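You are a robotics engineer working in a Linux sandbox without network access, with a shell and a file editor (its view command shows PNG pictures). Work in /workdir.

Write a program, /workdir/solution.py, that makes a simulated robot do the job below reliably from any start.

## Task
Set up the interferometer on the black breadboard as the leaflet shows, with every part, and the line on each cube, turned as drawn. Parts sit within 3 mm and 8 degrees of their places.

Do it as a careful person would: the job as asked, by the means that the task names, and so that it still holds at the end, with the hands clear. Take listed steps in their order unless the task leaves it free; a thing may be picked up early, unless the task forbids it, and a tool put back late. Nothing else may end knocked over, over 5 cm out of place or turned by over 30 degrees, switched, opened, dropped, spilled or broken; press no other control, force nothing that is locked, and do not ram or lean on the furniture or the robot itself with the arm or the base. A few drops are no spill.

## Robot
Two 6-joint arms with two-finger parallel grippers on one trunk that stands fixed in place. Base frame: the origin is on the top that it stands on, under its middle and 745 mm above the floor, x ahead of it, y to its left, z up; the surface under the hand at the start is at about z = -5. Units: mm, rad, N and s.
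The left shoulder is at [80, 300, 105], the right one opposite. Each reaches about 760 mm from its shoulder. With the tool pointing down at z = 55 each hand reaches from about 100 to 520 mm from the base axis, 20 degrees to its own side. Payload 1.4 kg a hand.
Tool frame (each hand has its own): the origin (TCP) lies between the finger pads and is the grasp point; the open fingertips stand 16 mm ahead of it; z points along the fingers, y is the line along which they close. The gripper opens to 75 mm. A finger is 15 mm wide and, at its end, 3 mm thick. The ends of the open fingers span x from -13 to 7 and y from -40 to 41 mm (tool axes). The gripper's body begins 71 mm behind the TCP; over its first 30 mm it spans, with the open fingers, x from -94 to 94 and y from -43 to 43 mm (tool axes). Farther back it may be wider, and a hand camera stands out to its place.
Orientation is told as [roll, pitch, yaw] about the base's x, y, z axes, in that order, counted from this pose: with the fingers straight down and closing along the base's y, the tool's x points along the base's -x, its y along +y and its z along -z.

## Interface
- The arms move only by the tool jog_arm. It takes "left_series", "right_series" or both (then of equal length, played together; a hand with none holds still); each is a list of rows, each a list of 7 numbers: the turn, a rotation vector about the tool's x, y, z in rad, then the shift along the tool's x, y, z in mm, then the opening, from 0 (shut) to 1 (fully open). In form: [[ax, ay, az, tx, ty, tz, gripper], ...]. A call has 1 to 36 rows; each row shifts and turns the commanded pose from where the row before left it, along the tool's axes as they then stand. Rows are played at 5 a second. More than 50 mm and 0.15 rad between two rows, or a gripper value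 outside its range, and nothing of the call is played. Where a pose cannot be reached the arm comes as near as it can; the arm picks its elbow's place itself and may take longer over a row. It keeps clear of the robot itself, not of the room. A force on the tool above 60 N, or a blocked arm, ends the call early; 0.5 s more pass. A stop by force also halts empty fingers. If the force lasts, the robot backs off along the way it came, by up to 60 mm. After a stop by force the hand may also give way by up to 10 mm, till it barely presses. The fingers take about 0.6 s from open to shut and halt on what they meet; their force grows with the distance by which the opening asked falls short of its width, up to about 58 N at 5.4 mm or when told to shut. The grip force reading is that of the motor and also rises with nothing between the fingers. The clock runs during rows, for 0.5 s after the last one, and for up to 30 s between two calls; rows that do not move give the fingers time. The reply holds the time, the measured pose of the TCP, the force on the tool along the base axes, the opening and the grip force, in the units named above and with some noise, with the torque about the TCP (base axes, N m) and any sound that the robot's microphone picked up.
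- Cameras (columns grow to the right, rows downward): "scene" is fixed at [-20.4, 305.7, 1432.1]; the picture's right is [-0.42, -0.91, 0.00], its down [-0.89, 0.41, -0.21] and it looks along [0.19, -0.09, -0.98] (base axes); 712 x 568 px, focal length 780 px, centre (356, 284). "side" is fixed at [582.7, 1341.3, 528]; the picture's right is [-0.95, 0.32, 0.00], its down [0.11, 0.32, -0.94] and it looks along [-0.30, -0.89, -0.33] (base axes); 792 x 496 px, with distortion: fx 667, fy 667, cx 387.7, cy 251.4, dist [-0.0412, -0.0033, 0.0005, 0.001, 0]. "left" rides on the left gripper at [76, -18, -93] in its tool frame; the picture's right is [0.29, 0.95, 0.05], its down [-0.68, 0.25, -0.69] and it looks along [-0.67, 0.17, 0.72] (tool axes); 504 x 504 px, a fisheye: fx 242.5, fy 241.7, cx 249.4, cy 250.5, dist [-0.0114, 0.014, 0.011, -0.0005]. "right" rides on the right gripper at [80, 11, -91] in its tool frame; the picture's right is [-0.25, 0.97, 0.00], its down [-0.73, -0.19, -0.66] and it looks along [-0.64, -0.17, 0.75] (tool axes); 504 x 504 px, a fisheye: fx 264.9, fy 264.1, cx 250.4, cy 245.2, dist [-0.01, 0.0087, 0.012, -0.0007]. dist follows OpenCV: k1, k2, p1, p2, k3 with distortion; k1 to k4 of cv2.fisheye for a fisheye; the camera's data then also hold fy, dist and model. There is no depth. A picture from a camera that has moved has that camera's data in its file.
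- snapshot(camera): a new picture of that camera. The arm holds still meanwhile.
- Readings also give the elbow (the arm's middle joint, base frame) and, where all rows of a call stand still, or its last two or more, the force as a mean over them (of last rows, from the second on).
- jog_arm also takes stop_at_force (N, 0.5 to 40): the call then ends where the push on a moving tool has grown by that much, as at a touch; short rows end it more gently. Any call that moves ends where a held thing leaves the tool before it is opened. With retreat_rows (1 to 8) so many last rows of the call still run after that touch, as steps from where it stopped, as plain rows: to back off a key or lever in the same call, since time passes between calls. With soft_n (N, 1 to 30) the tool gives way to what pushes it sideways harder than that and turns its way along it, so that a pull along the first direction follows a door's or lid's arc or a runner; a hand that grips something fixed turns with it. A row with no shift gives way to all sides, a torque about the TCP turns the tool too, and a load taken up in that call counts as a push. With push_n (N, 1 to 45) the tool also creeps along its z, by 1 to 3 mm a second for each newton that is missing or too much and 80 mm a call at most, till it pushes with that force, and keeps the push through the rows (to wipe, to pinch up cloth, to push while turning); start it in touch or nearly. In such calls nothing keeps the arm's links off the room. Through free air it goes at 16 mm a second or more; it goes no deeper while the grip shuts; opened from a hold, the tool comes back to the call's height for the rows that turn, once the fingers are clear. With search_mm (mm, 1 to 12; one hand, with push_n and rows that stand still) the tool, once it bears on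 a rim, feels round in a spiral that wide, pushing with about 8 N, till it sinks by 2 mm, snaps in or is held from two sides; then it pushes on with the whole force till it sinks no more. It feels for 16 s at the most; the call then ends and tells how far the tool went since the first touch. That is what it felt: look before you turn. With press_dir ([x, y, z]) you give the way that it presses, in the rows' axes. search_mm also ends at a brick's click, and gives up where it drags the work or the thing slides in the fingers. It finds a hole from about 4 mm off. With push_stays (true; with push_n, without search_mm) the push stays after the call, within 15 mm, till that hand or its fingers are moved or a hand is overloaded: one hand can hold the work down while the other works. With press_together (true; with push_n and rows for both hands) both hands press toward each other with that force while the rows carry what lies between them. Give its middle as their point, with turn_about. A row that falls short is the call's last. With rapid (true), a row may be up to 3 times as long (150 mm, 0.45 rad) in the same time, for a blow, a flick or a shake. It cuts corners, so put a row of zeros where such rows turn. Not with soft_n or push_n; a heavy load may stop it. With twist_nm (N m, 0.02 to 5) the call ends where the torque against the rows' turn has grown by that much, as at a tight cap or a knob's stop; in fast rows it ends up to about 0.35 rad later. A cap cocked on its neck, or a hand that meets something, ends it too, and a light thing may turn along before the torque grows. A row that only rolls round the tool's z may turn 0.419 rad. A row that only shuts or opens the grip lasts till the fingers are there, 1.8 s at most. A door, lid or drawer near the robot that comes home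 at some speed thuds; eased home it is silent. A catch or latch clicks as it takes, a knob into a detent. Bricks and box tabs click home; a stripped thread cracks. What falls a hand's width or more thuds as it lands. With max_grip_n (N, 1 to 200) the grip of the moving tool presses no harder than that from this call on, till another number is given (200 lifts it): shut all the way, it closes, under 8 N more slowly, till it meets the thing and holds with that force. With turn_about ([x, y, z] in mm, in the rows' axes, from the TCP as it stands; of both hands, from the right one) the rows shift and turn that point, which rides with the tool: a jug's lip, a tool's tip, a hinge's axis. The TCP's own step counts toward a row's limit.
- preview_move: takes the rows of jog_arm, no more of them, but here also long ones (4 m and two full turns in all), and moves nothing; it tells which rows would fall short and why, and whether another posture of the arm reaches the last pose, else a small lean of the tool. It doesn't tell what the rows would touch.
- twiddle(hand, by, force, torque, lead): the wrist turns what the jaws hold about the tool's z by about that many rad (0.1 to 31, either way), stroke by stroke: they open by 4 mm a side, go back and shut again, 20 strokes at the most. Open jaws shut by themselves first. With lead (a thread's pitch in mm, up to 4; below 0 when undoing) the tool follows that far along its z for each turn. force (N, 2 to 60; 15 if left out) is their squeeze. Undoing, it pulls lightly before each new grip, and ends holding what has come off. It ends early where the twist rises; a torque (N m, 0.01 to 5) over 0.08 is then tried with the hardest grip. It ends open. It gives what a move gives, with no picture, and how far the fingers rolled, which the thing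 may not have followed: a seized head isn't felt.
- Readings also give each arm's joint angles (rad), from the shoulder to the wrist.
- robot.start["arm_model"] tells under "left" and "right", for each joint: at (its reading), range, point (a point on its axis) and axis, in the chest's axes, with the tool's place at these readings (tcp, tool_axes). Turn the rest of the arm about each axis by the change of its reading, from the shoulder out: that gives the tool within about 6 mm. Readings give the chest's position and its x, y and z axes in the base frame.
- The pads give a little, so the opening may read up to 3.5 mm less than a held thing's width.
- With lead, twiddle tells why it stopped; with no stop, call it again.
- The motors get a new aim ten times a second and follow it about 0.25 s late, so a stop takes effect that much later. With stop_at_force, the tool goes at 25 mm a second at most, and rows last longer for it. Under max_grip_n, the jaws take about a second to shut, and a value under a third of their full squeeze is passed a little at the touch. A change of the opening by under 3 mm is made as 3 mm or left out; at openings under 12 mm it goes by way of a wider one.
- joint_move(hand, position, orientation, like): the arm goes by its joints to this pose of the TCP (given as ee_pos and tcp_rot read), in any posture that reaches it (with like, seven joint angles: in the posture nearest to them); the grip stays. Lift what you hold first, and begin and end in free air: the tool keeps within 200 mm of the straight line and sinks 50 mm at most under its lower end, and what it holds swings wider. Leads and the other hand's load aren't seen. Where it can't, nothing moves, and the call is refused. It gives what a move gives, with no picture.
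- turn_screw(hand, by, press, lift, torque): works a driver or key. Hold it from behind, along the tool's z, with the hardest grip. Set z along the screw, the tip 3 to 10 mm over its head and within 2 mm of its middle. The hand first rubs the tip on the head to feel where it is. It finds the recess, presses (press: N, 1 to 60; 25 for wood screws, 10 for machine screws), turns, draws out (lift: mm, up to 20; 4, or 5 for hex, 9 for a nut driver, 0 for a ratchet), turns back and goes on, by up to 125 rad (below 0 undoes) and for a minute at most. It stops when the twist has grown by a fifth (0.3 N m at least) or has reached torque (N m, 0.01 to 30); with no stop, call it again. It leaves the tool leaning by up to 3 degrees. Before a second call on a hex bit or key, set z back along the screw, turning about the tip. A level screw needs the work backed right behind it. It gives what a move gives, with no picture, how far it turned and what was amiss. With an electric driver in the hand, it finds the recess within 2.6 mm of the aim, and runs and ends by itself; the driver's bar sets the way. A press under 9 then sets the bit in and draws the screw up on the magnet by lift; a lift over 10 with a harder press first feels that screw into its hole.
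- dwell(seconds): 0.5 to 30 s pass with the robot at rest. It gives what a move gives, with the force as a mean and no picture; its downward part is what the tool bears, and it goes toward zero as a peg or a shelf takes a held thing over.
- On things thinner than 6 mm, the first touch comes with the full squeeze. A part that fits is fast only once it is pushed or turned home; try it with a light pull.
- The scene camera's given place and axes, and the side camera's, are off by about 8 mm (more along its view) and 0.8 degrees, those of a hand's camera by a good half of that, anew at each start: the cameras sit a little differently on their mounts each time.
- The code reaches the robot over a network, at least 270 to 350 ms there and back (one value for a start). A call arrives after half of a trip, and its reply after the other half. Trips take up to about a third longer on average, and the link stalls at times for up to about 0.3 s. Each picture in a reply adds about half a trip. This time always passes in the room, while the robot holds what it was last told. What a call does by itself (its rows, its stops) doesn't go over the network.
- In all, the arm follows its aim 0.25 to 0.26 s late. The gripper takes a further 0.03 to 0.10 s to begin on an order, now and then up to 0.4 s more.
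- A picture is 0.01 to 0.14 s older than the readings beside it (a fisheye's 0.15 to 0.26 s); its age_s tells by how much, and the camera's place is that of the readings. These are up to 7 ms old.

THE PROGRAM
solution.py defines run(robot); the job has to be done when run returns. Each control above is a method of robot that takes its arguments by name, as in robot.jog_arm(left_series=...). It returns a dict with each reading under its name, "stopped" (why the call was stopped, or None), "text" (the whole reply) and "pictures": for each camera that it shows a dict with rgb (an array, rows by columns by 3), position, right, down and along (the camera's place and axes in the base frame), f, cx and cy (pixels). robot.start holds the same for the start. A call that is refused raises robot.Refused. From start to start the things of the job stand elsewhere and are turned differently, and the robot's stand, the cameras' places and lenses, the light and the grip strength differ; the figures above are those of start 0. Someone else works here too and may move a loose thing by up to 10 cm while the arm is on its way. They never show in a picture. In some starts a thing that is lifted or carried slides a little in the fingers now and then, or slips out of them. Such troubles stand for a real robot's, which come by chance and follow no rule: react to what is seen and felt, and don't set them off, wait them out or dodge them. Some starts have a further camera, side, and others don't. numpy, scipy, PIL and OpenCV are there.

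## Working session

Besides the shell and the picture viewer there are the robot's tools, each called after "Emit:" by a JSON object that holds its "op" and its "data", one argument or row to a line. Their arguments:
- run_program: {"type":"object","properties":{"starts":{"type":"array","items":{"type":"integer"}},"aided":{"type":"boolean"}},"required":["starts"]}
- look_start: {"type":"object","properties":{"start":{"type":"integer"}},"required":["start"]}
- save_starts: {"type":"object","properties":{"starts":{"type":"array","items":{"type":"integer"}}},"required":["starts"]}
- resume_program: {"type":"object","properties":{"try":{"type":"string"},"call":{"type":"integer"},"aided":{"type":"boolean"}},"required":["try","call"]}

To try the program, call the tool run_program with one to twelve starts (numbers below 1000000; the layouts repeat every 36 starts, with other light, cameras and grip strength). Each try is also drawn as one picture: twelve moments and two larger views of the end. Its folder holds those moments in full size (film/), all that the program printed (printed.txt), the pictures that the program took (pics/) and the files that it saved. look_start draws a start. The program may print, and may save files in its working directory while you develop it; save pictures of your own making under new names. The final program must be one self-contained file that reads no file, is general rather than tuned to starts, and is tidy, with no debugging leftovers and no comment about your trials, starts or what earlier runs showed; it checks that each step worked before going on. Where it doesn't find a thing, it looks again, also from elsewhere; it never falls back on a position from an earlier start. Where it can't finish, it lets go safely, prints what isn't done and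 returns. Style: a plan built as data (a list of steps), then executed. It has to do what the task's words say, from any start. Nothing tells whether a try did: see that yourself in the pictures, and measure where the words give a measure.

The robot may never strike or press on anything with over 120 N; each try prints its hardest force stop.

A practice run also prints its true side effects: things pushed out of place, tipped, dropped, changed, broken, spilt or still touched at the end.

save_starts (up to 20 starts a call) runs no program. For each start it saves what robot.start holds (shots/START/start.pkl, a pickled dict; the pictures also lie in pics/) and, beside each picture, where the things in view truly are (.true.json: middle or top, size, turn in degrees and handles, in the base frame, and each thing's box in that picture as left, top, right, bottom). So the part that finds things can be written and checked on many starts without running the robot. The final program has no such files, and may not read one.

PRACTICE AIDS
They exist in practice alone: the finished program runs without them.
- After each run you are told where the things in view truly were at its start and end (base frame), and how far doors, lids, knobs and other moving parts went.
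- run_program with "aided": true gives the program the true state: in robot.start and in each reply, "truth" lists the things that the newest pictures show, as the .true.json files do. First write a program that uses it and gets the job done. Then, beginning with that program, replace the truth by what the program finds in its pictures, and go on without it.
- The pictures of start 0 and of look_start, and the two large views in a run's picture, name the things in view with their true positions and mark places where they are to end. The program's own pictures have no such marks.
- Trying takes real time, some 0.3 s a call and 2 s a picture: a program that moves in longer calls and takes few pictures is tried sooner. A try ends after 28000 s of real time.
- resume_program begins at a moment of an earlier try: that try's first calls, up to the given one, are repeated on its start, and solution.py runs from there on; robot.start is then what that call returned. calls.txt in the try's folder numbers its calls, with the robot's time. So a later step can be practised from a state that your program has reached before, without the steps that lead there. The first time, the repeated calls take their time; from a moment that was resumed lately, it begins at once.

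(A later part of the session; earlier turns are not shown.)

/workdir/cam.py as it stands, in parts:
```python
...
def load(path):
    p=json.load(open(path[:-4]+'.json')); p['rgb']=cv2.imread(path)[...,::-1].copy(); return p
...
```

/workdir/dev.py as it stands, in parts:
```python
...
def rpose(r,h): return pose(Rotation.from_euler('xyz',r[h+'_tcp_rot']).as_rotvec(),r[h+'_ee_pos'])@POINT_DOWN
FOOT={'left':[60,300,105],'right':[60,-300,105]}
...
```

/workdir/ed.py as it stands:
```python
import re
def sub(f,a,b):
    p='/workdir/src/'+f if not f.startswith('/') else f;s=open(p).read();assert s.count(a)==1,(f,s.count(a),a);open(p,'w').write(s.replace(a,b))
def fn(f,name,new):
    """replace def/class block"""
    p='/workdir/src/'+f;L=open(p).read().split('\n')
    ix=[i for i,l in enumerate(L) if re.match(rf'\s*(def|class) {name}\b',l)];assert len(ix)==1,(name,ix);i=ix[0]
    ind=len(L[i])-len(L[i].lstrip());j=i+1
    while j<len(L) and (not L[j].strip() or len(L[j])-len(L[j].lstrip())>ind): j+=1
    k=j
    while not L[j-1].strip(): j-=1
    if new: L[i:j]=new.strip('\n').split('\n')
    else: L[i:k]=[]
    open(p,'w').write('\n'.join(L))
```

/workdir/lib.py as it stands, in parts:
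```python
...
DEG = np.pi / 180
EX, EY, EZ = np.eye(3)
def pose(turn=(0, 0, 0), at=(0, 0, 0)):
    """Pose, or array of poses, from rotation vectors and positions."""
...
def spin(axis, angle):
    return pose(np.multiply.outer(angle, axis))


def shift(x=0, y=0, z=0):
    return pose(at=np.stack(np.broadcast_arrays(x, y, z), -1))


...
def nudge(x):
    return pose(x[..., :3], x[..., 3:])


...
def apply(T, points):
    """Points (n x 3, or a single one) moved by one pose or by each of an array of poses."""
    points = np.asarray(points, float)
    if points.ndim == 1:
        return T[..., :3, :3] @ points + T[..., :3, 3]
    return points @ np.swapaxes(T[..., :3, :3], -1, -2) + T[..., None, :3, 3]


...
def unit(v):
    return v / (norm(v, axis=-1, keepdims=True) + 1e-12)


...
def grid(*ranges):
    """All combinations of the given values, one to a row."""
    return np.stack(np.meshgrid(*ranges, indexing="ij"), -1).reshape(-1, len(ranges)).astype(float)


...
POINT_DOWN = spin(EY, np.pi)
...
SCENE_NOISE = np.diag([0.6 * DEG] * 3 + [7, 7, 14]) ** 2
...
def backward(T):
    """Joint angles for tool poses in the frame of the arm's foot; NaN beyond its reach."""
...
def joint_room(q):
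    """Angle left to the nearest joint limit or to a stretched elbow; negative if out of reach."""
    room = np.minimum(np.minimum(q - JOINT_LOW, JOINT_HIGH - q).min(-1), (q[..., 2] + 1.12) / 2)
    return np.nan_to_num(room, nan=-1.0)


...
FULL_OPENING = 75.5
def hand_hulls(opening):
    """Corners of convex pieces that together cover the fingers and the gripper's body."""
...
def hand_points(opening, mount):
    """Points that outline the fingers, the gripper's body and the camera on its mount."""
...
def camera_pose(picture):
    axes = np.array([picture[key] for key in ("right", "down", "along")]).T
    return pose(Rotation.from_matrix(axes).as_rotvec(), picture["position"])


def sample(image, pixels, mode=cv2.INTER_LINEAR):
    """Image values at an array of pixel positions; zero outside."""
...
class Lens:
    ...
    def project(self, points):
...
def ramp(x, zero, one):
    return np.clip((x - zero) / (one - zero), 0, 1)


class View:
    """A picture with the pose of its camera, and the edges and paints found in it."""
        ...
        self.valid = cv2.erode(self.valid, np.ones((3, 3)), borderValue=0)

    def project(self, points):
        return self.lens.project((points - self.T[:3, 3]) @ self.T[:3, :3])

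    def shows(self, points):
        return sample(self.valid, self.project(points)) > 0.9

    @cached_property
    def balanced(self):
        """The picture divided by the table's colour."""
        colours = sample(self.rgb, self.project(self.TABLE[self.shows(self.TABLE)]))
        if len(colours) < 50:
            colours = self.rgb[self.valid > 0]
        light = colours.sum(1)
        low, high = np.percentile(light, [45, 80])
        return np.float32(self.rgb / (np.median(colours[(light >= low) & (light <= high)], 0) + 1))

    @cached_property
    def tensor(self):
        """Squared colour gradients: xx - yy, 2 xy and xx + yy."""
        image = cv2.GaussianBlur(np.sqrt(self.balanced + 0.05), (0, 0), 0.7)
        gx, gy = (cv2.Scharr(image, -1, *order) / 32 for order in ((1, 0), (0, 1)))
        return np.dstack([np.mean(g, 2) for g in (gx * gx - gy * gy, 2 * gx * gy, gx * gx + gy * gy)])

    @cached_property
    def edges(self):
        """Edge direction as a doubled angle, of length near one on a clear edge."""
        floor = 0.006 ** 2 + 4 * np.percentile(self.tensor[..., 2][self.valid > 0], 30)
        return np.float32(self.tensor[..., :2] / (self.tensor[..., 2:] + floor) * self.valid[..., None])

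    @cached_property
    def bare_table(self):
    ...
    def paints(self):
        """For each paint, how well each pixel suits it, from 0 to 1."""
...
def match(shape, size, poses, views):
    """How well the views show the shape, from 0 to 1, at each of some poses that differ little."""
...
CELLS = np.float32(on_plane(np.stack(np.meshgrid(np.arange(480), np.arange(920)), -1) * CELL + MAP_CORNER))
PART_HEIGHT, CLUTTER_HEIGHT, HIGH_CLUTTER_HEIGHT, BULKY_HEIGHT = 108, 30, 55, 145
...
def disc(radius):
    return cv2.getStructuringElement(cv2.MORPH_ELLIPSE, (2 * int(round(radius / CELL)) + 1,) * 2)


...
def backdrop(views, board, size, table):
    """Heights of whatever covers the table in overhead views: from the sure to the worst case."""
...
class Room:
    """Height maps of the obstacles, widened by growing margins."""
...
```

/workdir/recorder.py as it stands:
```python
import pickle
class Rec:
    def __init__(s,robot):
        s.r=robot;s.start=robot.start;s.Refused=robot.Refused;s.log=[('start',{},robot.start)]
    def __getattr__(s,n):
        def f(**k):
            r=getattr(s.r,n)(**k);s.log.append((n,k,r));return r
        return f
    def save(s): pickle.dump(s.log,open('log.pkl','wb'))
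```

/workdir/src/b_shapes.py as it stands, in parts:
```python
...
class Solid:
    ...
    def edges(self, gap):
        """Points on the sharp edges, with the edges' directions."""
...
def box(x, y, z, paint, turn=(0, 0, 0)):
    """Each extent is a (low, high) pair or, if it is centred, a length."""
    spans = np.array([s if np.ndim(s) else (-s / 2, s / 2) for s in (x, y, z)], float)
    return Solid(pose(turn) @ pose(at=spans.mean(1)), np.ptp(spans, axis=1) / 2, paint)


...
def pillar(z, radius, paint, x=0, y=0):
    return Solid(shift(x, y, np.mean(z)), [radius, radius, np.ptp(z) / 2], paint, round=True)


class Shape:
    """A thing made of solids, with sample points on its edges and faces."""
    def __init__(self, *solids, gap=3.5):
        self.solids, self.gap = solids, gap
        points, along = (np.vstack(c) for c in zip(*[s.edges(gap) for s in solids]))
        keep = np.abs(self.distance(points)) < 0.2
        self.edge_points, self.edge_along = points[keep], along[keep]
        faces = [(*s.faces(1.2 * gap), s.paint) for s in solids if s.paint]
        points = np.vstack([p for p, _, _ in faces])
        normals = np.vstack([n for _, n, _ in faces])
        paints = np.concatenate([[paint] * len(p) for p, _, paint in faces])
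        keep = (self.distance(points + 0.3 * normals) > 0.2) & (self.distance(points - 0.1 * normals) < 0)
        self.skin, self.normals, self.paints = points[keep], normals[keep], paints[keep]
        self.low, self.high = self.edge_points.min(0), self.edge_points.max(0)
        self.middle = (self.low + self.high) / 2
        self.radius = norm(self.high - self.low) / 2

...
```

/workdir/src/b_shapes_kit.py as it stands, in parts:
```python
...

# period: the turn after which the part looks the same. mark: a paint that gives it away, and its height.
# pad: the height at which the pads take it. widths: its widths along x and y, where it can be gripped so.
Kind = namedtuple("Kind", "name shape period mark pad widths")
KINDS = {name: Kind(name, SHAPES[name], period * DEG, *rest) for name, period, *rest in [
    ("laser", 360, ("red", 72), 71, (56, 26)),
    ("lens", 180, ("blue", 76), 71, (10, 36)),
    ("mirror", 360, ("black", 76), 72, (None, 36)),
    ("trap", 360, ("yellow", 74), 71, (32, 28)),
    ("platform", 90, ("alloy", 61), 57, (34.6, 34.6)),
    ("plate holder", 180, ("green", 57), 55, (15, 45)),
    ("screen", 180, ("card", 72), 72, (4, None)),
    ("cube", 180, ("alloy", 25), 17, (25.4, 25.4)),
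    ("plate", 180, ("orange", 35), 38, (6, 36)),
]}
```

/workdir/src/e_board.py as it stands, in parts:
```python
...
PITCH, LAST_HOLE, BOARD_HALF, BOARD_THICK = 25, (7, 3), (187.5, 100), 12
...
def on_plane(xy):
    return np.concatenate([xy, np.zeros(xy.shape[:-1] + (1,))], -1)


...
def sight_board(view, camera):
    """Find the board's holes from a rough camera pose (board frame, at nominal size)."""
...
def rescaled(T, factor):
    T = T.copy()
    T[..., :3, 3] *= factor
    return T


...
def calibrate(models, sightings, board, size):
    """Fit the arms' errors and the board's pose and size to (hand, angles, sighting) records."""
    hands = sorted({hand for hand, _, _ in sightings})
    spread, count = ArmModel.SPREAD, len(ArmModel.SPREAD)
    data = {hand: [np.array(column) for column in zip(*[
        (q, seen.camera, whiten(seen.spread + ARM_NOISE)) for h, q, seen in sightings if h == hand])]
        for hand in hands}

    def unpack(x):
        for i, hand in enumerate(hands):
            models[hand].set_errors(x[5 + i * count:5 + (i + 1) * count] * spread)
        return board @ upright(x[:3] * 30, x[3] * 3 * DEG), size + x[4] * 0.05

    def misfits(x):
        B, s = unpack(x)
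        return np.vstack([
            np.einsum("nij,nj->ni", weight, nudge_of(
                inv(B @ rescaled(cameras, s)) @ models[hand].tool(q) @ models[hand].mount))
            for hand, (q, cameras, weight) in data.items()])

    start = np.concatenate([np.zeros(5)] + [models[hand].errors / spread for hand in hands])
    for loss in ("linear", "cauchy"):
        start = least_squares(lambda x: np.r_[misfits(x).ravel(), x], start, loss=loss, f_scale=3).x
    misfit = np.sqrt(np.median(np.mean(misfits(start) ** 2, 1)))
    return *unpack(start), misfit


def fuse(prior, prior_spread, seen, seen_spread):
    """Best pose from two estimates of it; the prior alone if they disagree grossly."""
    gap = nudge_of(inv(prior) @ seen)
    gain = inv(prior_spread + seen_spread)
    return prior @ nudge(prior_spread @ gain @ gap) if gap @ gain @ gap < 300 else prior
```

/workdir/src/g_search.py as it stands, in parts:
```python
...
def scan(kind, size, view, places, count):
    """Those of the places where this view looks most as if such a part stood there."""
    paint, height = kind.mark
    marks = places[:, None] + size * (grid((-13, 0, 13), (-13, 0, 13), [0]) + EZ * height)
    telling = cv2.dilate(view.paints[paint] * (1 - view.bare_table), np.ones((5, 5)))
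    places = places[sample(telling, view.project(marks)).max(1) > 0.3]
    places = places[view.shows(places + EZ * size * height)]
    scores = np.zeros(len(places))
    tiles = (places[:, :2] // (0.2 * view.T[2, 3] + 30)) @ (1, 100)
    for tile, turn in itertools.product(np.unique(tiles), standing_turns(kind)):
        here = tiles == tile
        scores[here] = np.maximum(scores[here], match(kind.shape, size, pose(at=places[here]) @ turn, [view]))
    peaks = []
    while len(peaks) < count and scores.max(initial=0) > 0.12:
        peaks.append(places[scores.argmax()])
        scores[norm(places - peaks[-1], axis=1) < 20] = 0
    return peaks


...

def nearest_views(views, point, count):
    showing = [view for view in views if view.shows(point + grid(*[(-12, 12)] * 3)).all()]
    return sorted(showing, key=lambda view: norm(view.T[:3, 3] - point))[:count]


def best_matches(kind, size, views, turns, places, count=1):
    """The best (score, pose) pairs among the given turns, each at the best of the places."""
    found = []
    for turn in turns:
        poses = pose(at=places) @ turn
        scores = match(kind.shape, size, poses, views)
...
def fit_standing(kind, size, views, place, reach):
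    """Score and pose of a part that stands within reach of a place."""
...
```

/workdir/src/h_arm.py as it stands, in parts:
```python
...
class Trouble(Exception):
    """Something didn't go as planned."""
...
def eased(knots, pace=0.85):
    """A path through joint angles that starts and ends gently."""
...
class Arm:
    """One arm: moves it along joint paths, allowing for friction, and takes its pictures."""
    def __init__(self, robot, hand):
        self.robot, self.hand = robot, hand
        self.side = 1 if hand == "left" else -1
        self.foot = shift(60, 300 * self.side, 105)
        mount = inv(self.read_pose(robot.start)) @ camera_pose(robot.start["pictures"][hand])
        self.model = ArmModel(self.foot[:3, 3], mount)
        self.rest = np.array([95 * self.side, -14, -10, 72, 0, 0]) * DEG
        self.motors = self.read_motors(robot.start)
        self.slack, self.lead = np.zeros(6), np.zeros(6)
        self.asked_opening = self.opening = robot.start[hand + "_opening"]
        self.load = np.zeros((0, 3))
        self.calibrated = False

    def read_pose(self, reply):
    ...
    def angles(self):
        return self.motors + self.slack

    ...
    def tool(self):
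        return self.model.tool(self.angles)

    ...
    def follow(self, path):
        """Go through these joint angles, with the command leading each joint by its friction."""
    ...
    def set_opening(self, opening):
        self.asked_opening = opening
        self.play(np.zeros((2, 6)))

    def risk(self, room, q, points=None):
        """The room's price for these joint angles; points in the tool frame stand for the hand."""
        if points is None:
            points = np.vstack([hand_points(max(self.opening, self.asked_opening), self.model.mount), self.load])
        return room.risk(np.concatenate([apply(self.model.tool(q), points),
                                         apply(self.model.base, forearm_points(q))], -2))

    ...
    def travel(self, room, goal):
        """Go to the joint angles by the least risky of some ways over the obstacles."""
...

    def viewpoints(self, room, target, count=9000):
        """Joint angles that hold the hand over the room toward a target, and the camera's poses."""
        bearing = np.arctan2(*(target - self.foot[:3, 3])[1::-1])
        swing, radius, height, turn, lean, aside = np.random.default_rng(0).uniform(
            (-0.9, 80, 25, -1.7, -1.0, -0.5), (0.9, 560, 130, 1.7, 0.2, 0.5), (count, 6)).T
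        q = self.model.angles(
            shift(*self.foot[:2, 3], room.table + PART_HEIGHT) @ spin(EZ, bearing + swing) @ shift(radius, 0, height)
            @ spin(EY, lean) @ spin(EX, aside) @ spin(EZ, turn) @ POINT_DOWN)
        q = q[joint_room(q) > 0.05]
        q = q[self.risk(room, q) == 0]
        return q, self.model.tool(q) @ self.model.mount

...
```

```bash
cd /workdir && export OMP_NUM_THREADS=1; python3 - <<'E'
from ed import *
fn('g_search.py','scan','''
def scan(kind, size, views, places, count):
    """Those of the places where the views look most as if such a part stood there."""
    paint, height = kind.mark
    votes, voters = np.zeros(len(places)), np.full(len(places), 1e-9)
    marks = np.float32(places + EZ * size * height)
    for view in views:
        pixels, distance = view.project(marks), norm(marks - view.T[:3, 3], axis=1)
        gaps = cv2.distanceTransform(np.uint8(view.paints[paint] * (1 - view.bare_table) < 0.3), cv2.DIST_L2, 3)
        weight = sample(view.valid, pixels) * (view.lens.focal[0] / distance) ** 2
        votes += weight * (sample(gaps, pixels) * distance / view.lens.focal[0] < kind.mark_reach)
        voters += weight
    places = places[votes > 0.55 * voters]
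    scores = np.zeros(len(places))
    tiles = (places[:, :2] // 80) @ (1, 100)
    for here in (tiles == tile for tile in np.unique(tiles)):
        near = nearest_views(views, places[here].mean(0) + EZ * size * height, 3)
        scores[here] = np.max([match(kind.shape, size, pose(at=places[here]) @ turn, near)
                               for turn in standing_turns(kind, 22.5)], 0)
    peaks = []
    while len(peaks) < count and scores.max(initial=0) > 0.1:
        peaks.append(places[scores.argmax()])
        scores[norm(places - peaks[-1], axis=1) < 20] = 0
    return peaks
''')
sub('g_search.py','kind.mark_reach','reach');sub('g_search.py','paint, height = kind.mark','paint, height, reach = kind.mark')
fn('g_search.py','standing_turns','''
def standing_turns(kind, step=15):
    return spin(EZ, np.arange(0, kind.period - 1e-6, step * DEG))
''')
fn('g_search.py','nearest_views','''
def nearest_views(views, point, count):
    """The views that show a point in most detail, no two from the same direction."""
    chosen = []
    for view in sorted(views[::-1], key=lambda view: norm(view.T[:3, 3] - point) / view.lens.focal[0]):
        alike = [unit(view.T[:3, 3] - point) @ unit(other.T[:3, 3] - point) > 0.98 for other in chosen]
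        if len(chosen) < count and not any(alike) and view.shows(point + grid(*[(-10, 10)] * 3)).all():
            chosen.append(view)
    return chosen
''')
s=open('src/b_shapes_kit.py').read()
for a,b in [('"red", 72','"red", 72, 18'),('"blue", 76','"blue", 84, 5'),('"black", 76','"black", 80, 5'),('"yellow", 74','"yellow", 74, 16'),('"alloy", 61','"alloy", 61, 8'),('"green", 57','"green", 57, 6'),('"card", 72','"card", 78, 5'),('"alloy", 25','"alloy", 25, 5'),('"orange", 35','"orange", 38, 6')]: s=s.replace('('+a+')','('+b+')')
s=s.replace("mark: a paint that gives it away, and its height.\n#","\n# mark: a paint that is seen near the part's axis, at what height and how near.\n#").replace("same. \n","same.\n")
open('src/b_shapes_kit.py','w').write(s)
sub('b_shapes.py','''        self.low, self.high =''','''        self.outlines = [s.edges(6)[0] for s in solids if s.paint]
        self.low, self.high =''')
fn('h_arm.py','viewpoints','''
    @cached_property
    def viewpoints(self):
        """Many joint angles that hold the hand above the parts, looking down or ahead."""
        swing, radius, height, turn, lean, aside = np.random.default_rng(0).uniform(
            (-2.3, 80, 25, -1.7, -0.9, -0.5), (2.3, 560, 130, 1.7, 0.2, 0.5), (14000, 6)).T
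        q = backward(spin(EZ, swing) @ shift(radius, 0, PART_HEIGHT + height - self.foot[2, 3])
                     @ spin(EY, lean) @ spin(EX, aside) @ spin(EZ, turn) @ POINT_DOWN)
        return q[joint_room(q) > 0.05]

    def would_see(self, q, points):
        """For each of these joint angles: which points the camera would show, and their offsets from it."""
        cameras = np.float32(self.model.tool(q) @ self.model.mount)
        offsets = np.float32(points) - cameras[:, None, :3, 3]
        pixels = self.first_view.lens.project(offsets @ cameras[:, :3, :3])
        return sample(cv2.erode(self.first_view.valid, np.ones((49, 49))), pixels) > 0.9, offsets
''')
fn('h_arm.py','look','''
    def view(self, picture):
        hand = [apply(inv(self.model.mount), hull) for hull in hand_hulls(self.opening)]
        return View(picture, self.tool @ self.model.mount, hand)

    def look(self):
        return self.view(self.robot.snapshot(camera=self.hand)["pictures"][self.hand])
''')
sub('h_arm.py','''        self.calibrated = False
''','''        self.first_view = self.view(robot.start["pictures"][hand])
''')
E
cat > src/i_bench.py <<'E'
# ---------------------------------------------------------------- the bench

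HOLDER_TOP, HOLDER_FLOOR = 38, 2
HOLDER = Shape(pillar((0, HOLDER_TOP), 12.5, "black"), box(10, (-21, -12), (22, 32), "black"))
HOLDERS = [(-150, -75), (-87.5, -75), (-25, -75), (100, -75), (-25, 12.5), (37.5, 12.5), (100, 12.5),
           (162.5, 12.5), (100, 75)]
# The score from which a part counts as found, and how far a stand lifts the parts that come in one.
FOUND = 0.3
STAND_FLOORS = {"screen": 4, "plate": 5}


def spread_out(points, count):
    """Indices of some of the points, as far from each other as can be."""
    chosen = [norm(points - points.mean(0), axis=1).argmin()]
    while len(chosen) < min(count, len(points)):
        chosen.append(norm(points[:, None] - points[chosen], axis=2).min(1).argmax())
    return chosen


class Part:
    def __init__(self, kind, pose):
        self.kind, self.pose, self.seated = kind, pose, False


class Bench:
    """The arms, the board and the things around them, as far as they have been measured."""

    def __init__(self, robot):
        self.robot = robot
        self.arms = [Arm(robot, hand) for hand in ("left", "right")]
        self.scene_pose = camera_pose(robot.start["pictures"]["scene"])
        self.overviews = [View(robot.start["pictures"]["scene"], self.scene_pose)]
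        self.views, self.parts = [], []
        self.board, self.size, self.table, self.backdrop = None, 1.0, 0.0, None

    def overview(self):
        view = View(self.robot.snapshot(camera="scene")["pictures"]["scene"], self.scene_pose)
        self.views.append(view)
        return view

    def fold_arms(self):
        for arm in self.arms:
            arm.asked_opening = FULL_OPENING
            arm.follow(eased(np.array([arm.angles, np.r_[arm.angles[0], arm.rest[1:]], arm.rest])))

    def park(self, room, but=None):
        for arm in self.arms:
            if arm is not but and np.abs(arm.angles - arm.rest).max() > 0.1:
                arm.travel(room, arm.rest)

    def set_board(self, board, size):
        self.board, self.size = board, size
        self.table = board[2, 3] - BOARD_THICK * size
        self.backdrop = backdrop(self.overviews, board, size, self.table)
        self.blind_room = Room(self.table, [np.maximum(heights, PART_HEIGHT + 10) for heights in self.backdrop])

    def room(self, without=None):
        """The obstacles, less the one part that the hand is to touch."""
        things = [(HOLDER, self.board @ shift(x * self.size, y * self.size)) for x, y in HOLDERS]
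        things += [(part.kind.shape, part.pose) for part in self.parts if part is not without]
        maps = [heights.copy() for heights in self.backdrop]
        if without:
            own = norm(CELLS[..., :2] - np.float32(self.middle(without)[:2]), axis=-1) < 32
            for heights in maps[1:]:
                heights[own] = maps[0][own]
        return Room(self.table, maps, [apply(T, self.size * outline) for shape, T in things for outline in shape.outlines])

    def middle(self, part):
        return apply(part.pose, self.size * part.kind.shape.middle)

    def find_board(self):
        """Find the board roughly; returns how the scene camera sees it."""
        for _ in range(3):
            view = self.overview()
            self.overviews.append(view)
            for board, size in find_board(view):
                sighting = sight_board(view, rescaled(inv(board) @ view.T, 1 / size))
                if sighting:
                    self.set_board(board, size)
                    return sighting
        raise Trouble("the breadboard isn't in sight")

    def board_viewpoints(self, arm, count):
        """Joint angles, unlike each other, from which the hand's camera sees many holes well."""
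        holes = apply(self.board, on_plane(grid(range(-7, 8), range(-3, 4))) * PITCH * self.size)
        shown, offsets = arm.would_see(arm.viewpoints, holes)
        q = arm.viewpoints[np.sum(shown & (np.sum(offsets ** 2, 2) < -480 * offsets[..., 2]), 1) >= 22]
        q = q[arm.risk(self.blind_room, q) == 0]
        return sorted(q[spread_out(q, count)], key=lambda angles: angles[5]) if len(q) >= count else []

    def calibrate(self):
        """Measure the board and the errors of the arms and cameras. An arm that can't see it stays idle."""
        from_above = self.find_board()
        taken = []
        for arm in self.arms:
            for q in self.board_viewpoints(arm, 14):
                self.park(self.blind_room, but=arm)
                arm.travel(self.blind_room, q)
                view = arm.look()
                taken.append((arm, arm.angles, view, sight_board(view, rescaled(inv(self.board) @ view.T, 1 / self.size))))
        sightings = [(arm.hand, q, seen) for arm, q, _, seen in taken if seen]
        self.arms = [arm for arm in self.arms if sum(hand == arm.hand for hand, _, _ in sightings) >= 7]
        if not self.arms:
            raise Trouble("the hands' cameras don't make out the breadboard")
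        board, size, misfit = calibrate({arm.hand: arm.model for arm in self.arms}, sightings, self.board, self.size)
        if misfit > 4:
            raise Trouble("the arms' readings don't agree with their pictures")
        self.scene_pose = fuse(self.scene_pose, SCENE_NOISE, board @ rescaled(from_above.camera, size), from_above.spread)
        for view in self.overviews:
            view.T = self.scene_pose
        for arm, q, view, _ in taken:
            view.T = arm.model.tool(q) @ arm.model.mount
            self.views += [view] if arm in self.arms else []
        self.set_board(board, size)

    @cached_property
    def work_area(self):
        """The cells on the table that an arm can reach."""
        table = cv2.morphologyEx(np.uint8(self.backdrop[1] == 0), cv2.MORPH_CLOSE, disc(130),
                                 borderType=cv2.BORDER_REPLICATE)
        reach = np.min([norm(CELLS[..., :2] - arm.foot[:2, 3], axis=-1) for arm in self.arms], 0)
        return (((cv2.dilate(table, disc(60)) > 0) | (reach < 200)) & (reach < 700)
                & (self.backdrop[0] < 2 * BOARD_THICK))

    def survey(self, points, times, least, room):
        """Take close pictures until no further one would show at least so many points that lack some."""
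        shown, offsets = (np.concatenate(c) for c in zip(*[arm.would_see(arm.viewpoints, points) for arm in self.arms]))
        owners = [(arm, q) for arm in self.arms for q in arm.viewpoints]
        worth, directions = shown * ramp(norm(offsets, axis=2), 440, 230), unit(offsets)
        lacking, chosen = np.full(len(points), times), []

        def count(seen, direction):
            lacking[seen] -= 1
            worth[(np.einsum("vpk,pk->vp", directions, direction) > 0.93) & seen] = 0

        for view in self.views:
            offset = points - view.T[:3, 3]
            count(view.shows(points) & (norm(offset, axis=1) < 400), np.float32(unit(offset)))
        for _ in range(400):
            gains = worth @ np.float32(lacking > 0)
            best = gains.argmax()
            if gains[best] < least or len(chosen) >= 24:
                break
            arm, q = owners[best]
            if arm.risk(room, q, hand_points(FULL_OPENING, arm.model.mount)) == 0:
                chosen.append((arm, q))
                count(worth[best] > 0.2, directions[best])
            worth[best] = 0
        for arm, q in sorted(chosen, key=lambda entry: (entry[0].side, -entry[0].side * entry[1][0])):
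            self.park(room, but=arm)
            arm.travel(room, q)
            if arm.asked_opening < FULL_OPENING:
                arm.set_opening(FULL_OPENING)
            self.views.append(arm.look())

    def places(self, cells):
        """Points on the table, or on the board where that lies."""
        return CELLS[cells] + np.outer(self.table + self.backdrop[0][cells], EZ)

    def candidates(self, kind, cells):
        """Scored parts of a kind that may stand on these cells."""
        places = self.places(cells) + EZ * self.size * STAND_FLOORS.get(kind.name, 0)
        found = []
        for place in scan(kind, self.size, self.views, places, 6):
            views = nearest_views(self.views, place + EZ * self.size * kind.pad, 6)
            score, T = fit_standing(kind, self.size, views, place, 4)
            found.append((score * min(1, 0.25 + len(views) / 4), Part(kind, T)))
        return found

    def take_stock(self, cells):
        """Add the parts that the views show on these cells, and that are still missing."""
        found = [entry for kind in KINDS.values() if self.missing(kind) for entry in self.candidates(kind, cells)]
        self.dev = found
        for score, part in sorted(found, key=lambda entry: -entry[0]):
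            free = all(norm((self.middle(part) - self.middle(other))[:2]) > 22 for other in self.parts)
            if score > FOUND and free and self.missing(part.kind):
                self.parts.append(part)

    def missing(self, kind):
        return kind.count - sum(part.kind is kind for part in self.parts)

    def find_parts(self):
        covered = self.work_area & (self.backdrop[1] > self.backdrop[0])
        points = self.places(covered)
        points = points[np.unique(points[:, :2] // 45, axis=0, return_index=True)[1]]
        self.survey(points + 45 * EZ, 2, 2.5, self.blind_room)
        self.take_stock(self.work_area)


E
python3 - <<'E'
from ed import *
sub('e_board.py','hands = sorted({hand for hand, _, _ in sightings})','hands = list(models)')
s=open('src/b_shapes_kit.py').read()
s=s.replace('"name shape period mark','"name shape period count mark')
import re
s=re.sub(r'\("([a-z ]+)", (\d+), \(',lambda m:f'("{m[1]}", {m[2]}, {2 if m[1] in ("mirror","platform","cube") else 1}, (',s)
open('src/b_shapes_kit.py','w').write(s)
E
cat > e5.py <<'E'
def run(robot):
    import time,traceback
    robot=Rec(robot)
    try:
        b=Bench(robot);t=time.process_time()
        b.fold_arms();b.calibrate();b.take_stock=lambda c:0;b.find_parts();print(time.process_time()-t)
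    except Exception: print(traceback.format_exc())
    robot.save()
E
cat >> dev.py <<'E'
class Fake:
    """kinematic stand-in: no friction, pictures of the start"""
    Refused=Exception
    def __init__(s,st):
        s.start=pickle.load(open(f'shots/{st}/start.pkl','rb'));s.T={h:rpose(s.start,h) for h in FOOT};s.n=0;s.rows=0
    def snapshot(s,camera): return s.start
    def jog_arm(s,**k):
        r={'stopped':None,'text':''};s.n+=1
        for h in FOOT:
            for row in k.get(h+'_series',[]):
                assert norm(row[:3])<=.15 and norm(row[3:6])<=50;s.T[h]=s.T[h]@nudge(np.array(row[:6]));r[h+'_opening']=row[6]*75.5;s.rows+=1
            T=s.T[h];q=backward(inv(pose(at=FOOT[h]))@T);g=1 if h=='left' else -1
            r[h+'_ee_pos']=T[:3,3];r[h+'_tcp_rot']=Rotation.from_matrix((T@POINT_DOWN)[:3,:3]).as_euler('xyz');r[h+'_joint angles']=[-g*q[0],q[1],0,q[2]+np.pi/2,q[3],g*q[4]+np.pi/2,-g*q[5]]
        return r
E
./build.sh e5.py; python3 - <<'E'
from dev import *
for st in (0,2,27):
    R=Fake(st);b=Bench(R);b.fold_arms();b.find_board();print([len(b.board_viewpoints(a,14)) for a in b.arms],len(b.arms[0].viewpoints))
    o=pickle.load(open(f'b/{st}.pkl','rb'));b.views+=o.closeups;n=len(b.views);t=time.time();b.take_stock=lambda c:0;b.find_parts();print(len(b.views)-n,time.time()-t)
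E
```

```text
[14, 14] 6941
23 5.246901750564575
[14, 14] 6941
24 5.892927408218384
[14, 0] 6941
22 4.909165620803833
```

```bash
cd /workdir && ls && wc -l src/*.py && cat build.sh && cat e5.py
```

```text
afit.py
b
bfit.py
boards.pkl
build.sh
cam.py
crops.py
dev.py
dimfit.py
e2.py
e3.py
e4.py
e5.py
ed.py
kin.py
lf.py
lib.py
pics
recorder.py
res.pkl
runs
sg20.pkl
sg24.pkl
shots
solution.py
src
start0
t1.py
t10.py
t11.py
t12.py
t13.py
t14.py
t15.py
t16.py
t2.py
t3.py
t4.py
t5.py
t6.py
t7.py
t8.py
t9.py
tab.py
v
w20.pkl
w24.pkl
world.py
   93 src/a_geometry.py
  116 src/b_shapes.py
   42 src/b_shapes_kit.py
   94 src/c_kinematics.py
   36 src/c_kinematics_hand.py
  124 src/d_camera.py
  186 src/e_board.py
   96 src/f_match.py
   72 src/g_room.py
   66 src/g_search.py
  169 src/h_arm.py
  189 src/i_bench.py
 1283 total
#!/bin/bash
# lib.py = all modules; solution.py = lib + optional dev tail
cd /workdir; cat src/*.py > lib.py
if [ -n "$1" ]; then cat lib.py recorder.py "$@" > solution.py; else cp lib.py solution.py; fi
def run(robot):
    import time,traceback
    robot=Rec(robot)
    try:
        b=Bench(robot);t=time.process_time()
        b.fold_arms();b.calibrate();b.take_stock=lambda c:0;b.find_parts();print(time.process_time()-t)
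    except Exception: print(traceback.format_exc())
    robot.save()
```

```bash
cd /workdir && cat src/a_geometry.py src/b_shapes.py src/b_shapes_kit.py
```

```text
"""Set up the two path interferometer on the breadboard, as its leaflet shows.

The arms and cameras are calibrated on the breadboard's grid of holes. The parts are found
by fitting their shapes to the pictures. Then each step of PLAN carries one part to its seat.
Units: mm, rad, N. Poses are 4 x 4 matrices in the base frame unless said otherwise.
"""
import itertools
from collections import namedtuple
from functools import cached_property

import cv2
import numpy as np
from numpy.linalg import inv, norm
from scipy import ndimage
from scipy.optimize import least_squares
from scipy.spatial.transform import Rotation

# ---------------------------------------------------------------- geometry

DEG = np.pi / 180
EX, EY, EZ = np.eye(3)


def pose(turn=(0, 0, 0), at=(0, 0, 0)):
    """Pose, or array of poses, from rotation vectors and positions."""
    turn, at = np.broadcast_arrays(np.asarray(turn, float), np.asarray(at, float))
    T = np.zeros(turn.shape[:-1] + (4, 4))
    R = Rotation.from_rotvec(turn.reshape(-1, 3).copy()).as_matrix()
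    T[..., :3, :3] = R.reshape(turn.shape[:-1] + (3, 3))
    T[..., :3, 3] = at
    T[..., 3, 3] = 1
    return T


def spin(axis, angle):
    return pose(np.multiply.outer(angle, axis))


def shift(x=0, y=0, z=0):
    return pose(at=np.stack(np.broadcast_arrays(x, y, z), -1))


def upright(at, yaw):
    return pose(np.multiply.outer(yaw, EZ), at)


def turn_of(T):
    R = T[..., :3, :3]
    return Rotation.from_matrix(R.reshape(-1, 3, 3)).as_rotvec().reshape(R.shape[:-1])


def nudge(x):
    return pose(x[..., :3], x[..., 3:])


def nudge_of(T):
    return np.concatenate([turn_of(T), T[..., :3, 3]], -1)


def yaw_of(T):
    return np.arctan2(T[..., 1, 0], T[..., 0, 0])


def lean_of(T):
    return np.arccos(np.clip(T[..., 2, 2], -1, 1))


def apply(T, points):
    """Points (n x 3, or a single one) moved by one pose or by each of an array of poses."""
    points = np.asarray(points, float)
    if points.ndim == 1:
        return T[..., :3, :3] @ points + T[..., :3, 3]
    return points @ np.swapaxes(T[..., :3, :3], -1, -2) + T[..., None, :3, 3]


def about(point, T):
    """The motion T, made about a point instead of the origin."""
    return pose(at=point) @ T @ pose(at=-np.asarray(point, float))


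def unit(v):
    return v / (norm(v, axis=-1, keepdims=True) + 1e-12)


def wrap(angle, period=2 * np.pi):
    return (angle + period / 2) % period - period / 2


def grid(*ranges):
    """All combinations of the given values, one to a row."""
    return np.stack(np.meshgrid(*ranges, indexing="ij"), -1).reshape(-1, len(ranges)).astype(float)


# ---------------------------------------------------------------- shapes

def spaced(low, high, gap):
    count = max(1, int(round((high - low) / gap)))
    return low + (np.arange(count) + 0.5) * (high - low) / count


class Solid:
    """A box or, with round=True, a cylinder about its own z; it is a cavity if paint is None."""

    def __init__(self, T, half, paint, round=False):
        self.T, self.half, self.paint, self.round = T, np.array(half, float), paint, round

    def distance(self, points):
        p = np.abs((points - self.T[:3, 3]) @ self.T[:3, :3])
        x, y, z = p[..., 0] - self.half[0], p[..., 1] - self.half[1], p[..., 2] - self.half[2]
        if self.round:
            x, y = np.hypot(p[..., 0], p[..., 1]) - self.half[0], -np.inf
        outside = np.sqrt(np.maximum(x, 0) ** 2 + np.maximum(y, 0) ** 2 + np.maximum(z, 0) ** 2)
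        return outside + np.minimum(np.maximum(np.maximum(x, y), z), 0)

    def placed(self, pieces):
        points = np.vstack([p for p, _ in pieces])
        directions = np.vstack([np.broadcast_to(d, p.shape) for p, d in pieces])
        return apply(self.T, points), directions @ self.T[:3, :3].T

    def ring(self, gap):
        angle = spaced(0, 2 * np.pi, min(gap / self.half[0], 0.8))
        return np.c_[np.cos(angle), np.sin(angle), 0 * angle]

    def edges(self, gap):
        """Points on the sharp edges, with the edges' directions."""
        ends = [[-h, h] if h > 0.4 else [0] for h in self.half]
        if self.round:
            ring = self.ring(gap)
            return self.placed([(ring * self.half[0] + z * EZ, np.cross(EZ, ring)) for z in ends[2]])
        return self.placed([(grid(*ends[:i], spaced(-h, h, gap), *ends[i + 1:]), np.eye(3)[i])
                            for i, h in enumerate(self.half) if h > 1.6])

    def outline(self, eye, gap):
        """The same for a cylinder's two sides, as seen from the eye."""
        towards = apply(inv(self.T), eye)
        spread = np.arccos(min(1, self.half[0] / (norm(towards[:2]) + 1e-9)))
        along = np.outer(spaced(-self.half[2], self.half[2], gap), EZ)
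        angles = np.arctan2(towards[1], towards[0]) + np.array([-spread, spread])
        return self.placed([(along + apply(spin(EZ, a), EX * self.half[0]), EZ) for a in angles])

    def faces(self, gap):
        """Points on the faces, with their outward normals."""
        spans = [spaced(-h, h, gap) for h in self.half]
        flats = [(grid(*spans[:i], [side * h], *spans[i + 1:]), side * np.eye(3)[i])
                 for i, h in enumerate(self.half) for side in (-1, 1)]
        if not self.round:
            return self.placed(flats)
        ring = self.ring(gap)
        return self.placed([(p[norm(p[:, :2], axis=1) < self.half[0] - 1], n) for p, n in flats[4:]]
                           + [(ring * self.half[0] + z * EZ, ring) for z in spans[2]])


def box(x, y, z, paint, turn=(0, 0, 0)):
    """Each extent is a (low, high) pair or, if it is centred, a length."""
    spans = np.array([s if np.ndim(s) else (-s / 2, s / 2) for s in (x, y, z)], float)
    return Solid(pose(turn) @ pose(at=spans.mean(1)), np.ptp(spans, axis=1) / 2, paint)


def barrel(x, radius, paint, y=0, z=70):
    half = [radius, radius, np.ptp(x) / 2]
    return Solid(pose(EY * np.pi / 2, [np.mean(x), y, z]), half, paint, round=True)


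def pillar(z, radius, paint, x=0, y=0):
    return Solid(shift(x, y, np.mean(z)), [radius, radius, np.ptp(z) / 2], paint, round=True)


class Shape:
    """A thing made of solids, with sample points on its edges and faces."""

    def __init__(self, *solids, gap=3.5):
        self.solids, self.gap = solids, gap
        points, along = (np.vstack(c) for c in zip(*[s.edges(gap) for s in solids]))
        keep = np.abs(self.distance(points)) < 0.2
        self.edge_points, self.edge_along = points[keep], along[keep]
        faces = [(*s.faces(1.2 * gap), s.paint) for s in solids if s.paint]
        points = np.vstack([p for p, _, _ in faces])
        normals = np.vstack([n for _, n, _ in faces])
        paints = np.concatenate([[paint] * len(p) for p, _, paint in faces])
        keep = (self.distance(points + 0.3 * normals) > 0.2) & (self.distance(points - 0.1 * normals) < 0)
        self.skin, self.normals, self.paints = points[keep], normals[keep], paints[keep]
        self.outlines = [s.edges(6)[0] for s in solids if s.paint]
        self.low, self.high = self.edge_points.min(0), self.edge_points.max(0)
        self.middle = (self.low + self.high) / 2
        self.radius = norm(self.high - self.low) / 2

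    def distance(self, points):
        """Signed distance from the surface; a cavity cuts the solids listed before it."""
        d = np.inf
        for solid in self.solids:
            d = np.minimum(d, solid.distance(points)) if solid.paint else np.maximum(d, -solid.distance(points))
        return d

    def hides(self, points, eye):
        """Which points on or near the shape it hides from the eye."""
        steps = np.geomspace(1.2, 2 * self.radius, 16)
        return self.distance(points[:, None] + unit(eye - points)[:, None] * steps[:, None]).min(1) < -0.12

    def seen_from(self, eye):
        """Visible edge points, their directions, visible face points and their paints."""
        sides = [s.outline(eye, self.gap) for s in self.solids if s.round and s.paint]
        points = np.vstack([self.edge_points] + [p for p, _ in sides])
        along = np.vstack([self.edge_along] + [a for _, a in sides])
        edge = ~self.hides(points, eye) & (np.abs(np.sum(unit(eye - points) * along, 1)) < 0.95)
        face = np.sum(unit(eye - self.skin) * self.normals, 1) > 0.3
        face[face] = ~self.hides(self.skin[face], eye)
        return points[edge], along[edge], self.skin[face], self.paints[face]


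# The kit at nominal size. Each part's origin is under its foot and its x is its optical axis.
POST_RADIUS = 6.0


def post(top):
    return pillar((0, top), POST_RADIUS, "steel")


SHAPES = {
    "laser": Shape(post(52), box(21.1, 25.2, (51.4, 84.6), "black"), barrel((-26.5, 20.5), 8.4, "red"),
                   barrel((20.5, 28.5), 6, "brass"), box((-8, 5), 4, (84.6, 85), "yellow")),
    "lens": Shape(post(53), barrel((-5, 5), 18, "blue"), barrel((-5, 5), 12, None)),
    "mirror": Shape(post(53), box((-5.6, 2.5), 35, (52.5, 87.5), "black"),
                    box((4.7, 9.1), 34.8, (52.6, 87.4), "black"), barrel((9.1, 11.1), 12.6, "steel"),
                    barrel((-16.5, -5.6), 4.5, "brass", 11, 81), barrel((-16.5, -5.6), 4.5, "brass", -11, 59)),
    "trap": Shape(post(58), barrel((-14.6, 10.7), 14, "black"), barrel((10.7, 17), 14.3, "yellow"),
                  barrel((9, 17), 7.8, None)),
    "platform": Shape(post(52), box(34.4, 34.4, (51.2, 63), "alloy"), box(27, 27, (57.3, 63), None)),
    "plate holder": Shape(post(47), box(14.6, 44.6, (46.2, 60.9), "green"), box(7, 37.2, (50, 60.9), None)),
    "screen": Shape(post(45), box(12, 21.4, (44.4, 51.4), "black"), box(4, 47.8, (50.4, 93.7), "card")),
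    "cube": Shape(box(24.9, 24.9, (0, 25.3), "glass"), box(24.6, 24.6, (25.3, 25.5), "white"),
                  box(29.5, 3.2, (25.5, 25.7), "ink", EZ * 45 * DEG), gap=2.8),
    "plate": Shape(box(5.8, 35.4, (0, 45.8), "orange"), barrel((-2.9, 2.9), 9.5, None, z=20)),
}

# period: the turn after which the part looks the same.
# mark: a paint that is seen near the part's axis, at what height and how near.
# pad: the height at which the pads take it. widths: its widths along x and y, where it can be gripped so.
Kind = namedtuple("Kind", "name shape period count mark pad widths")
KINDS = {name: Kind(name, SHAPES[name], period * DEG, *rest) for name, period, *rest in [
    ("laser", 360, 1, ("red", 72, 18), 71, (56, 26)),
    ("lens", 180, 1, ("blue", 84, 5), 71, (10, 36)),
    ("mirror", 360, 2, ("black", 80, 5), 72, (None, 36)),
    ("trap", 360, 1, ("yellow", 74, 16), 71, (32, 28)),
    ("platform", 90, 2, ("alloy", 61, 8), 57, (34.6, 34.6)),
    ("plate holder", 180, 1, ("green", 57, 6), 55, (15, 45)),
    ("screen", 180, 1, ("card", 78, 5), 72, (4, None)),
    ("cube", 180, 2, ("alloy", 25, 5), 17, (25.4, 25.4)),
    ("plate", 180, 1, ("orange", 38, 6), 38, (6, 36)),
]}
```

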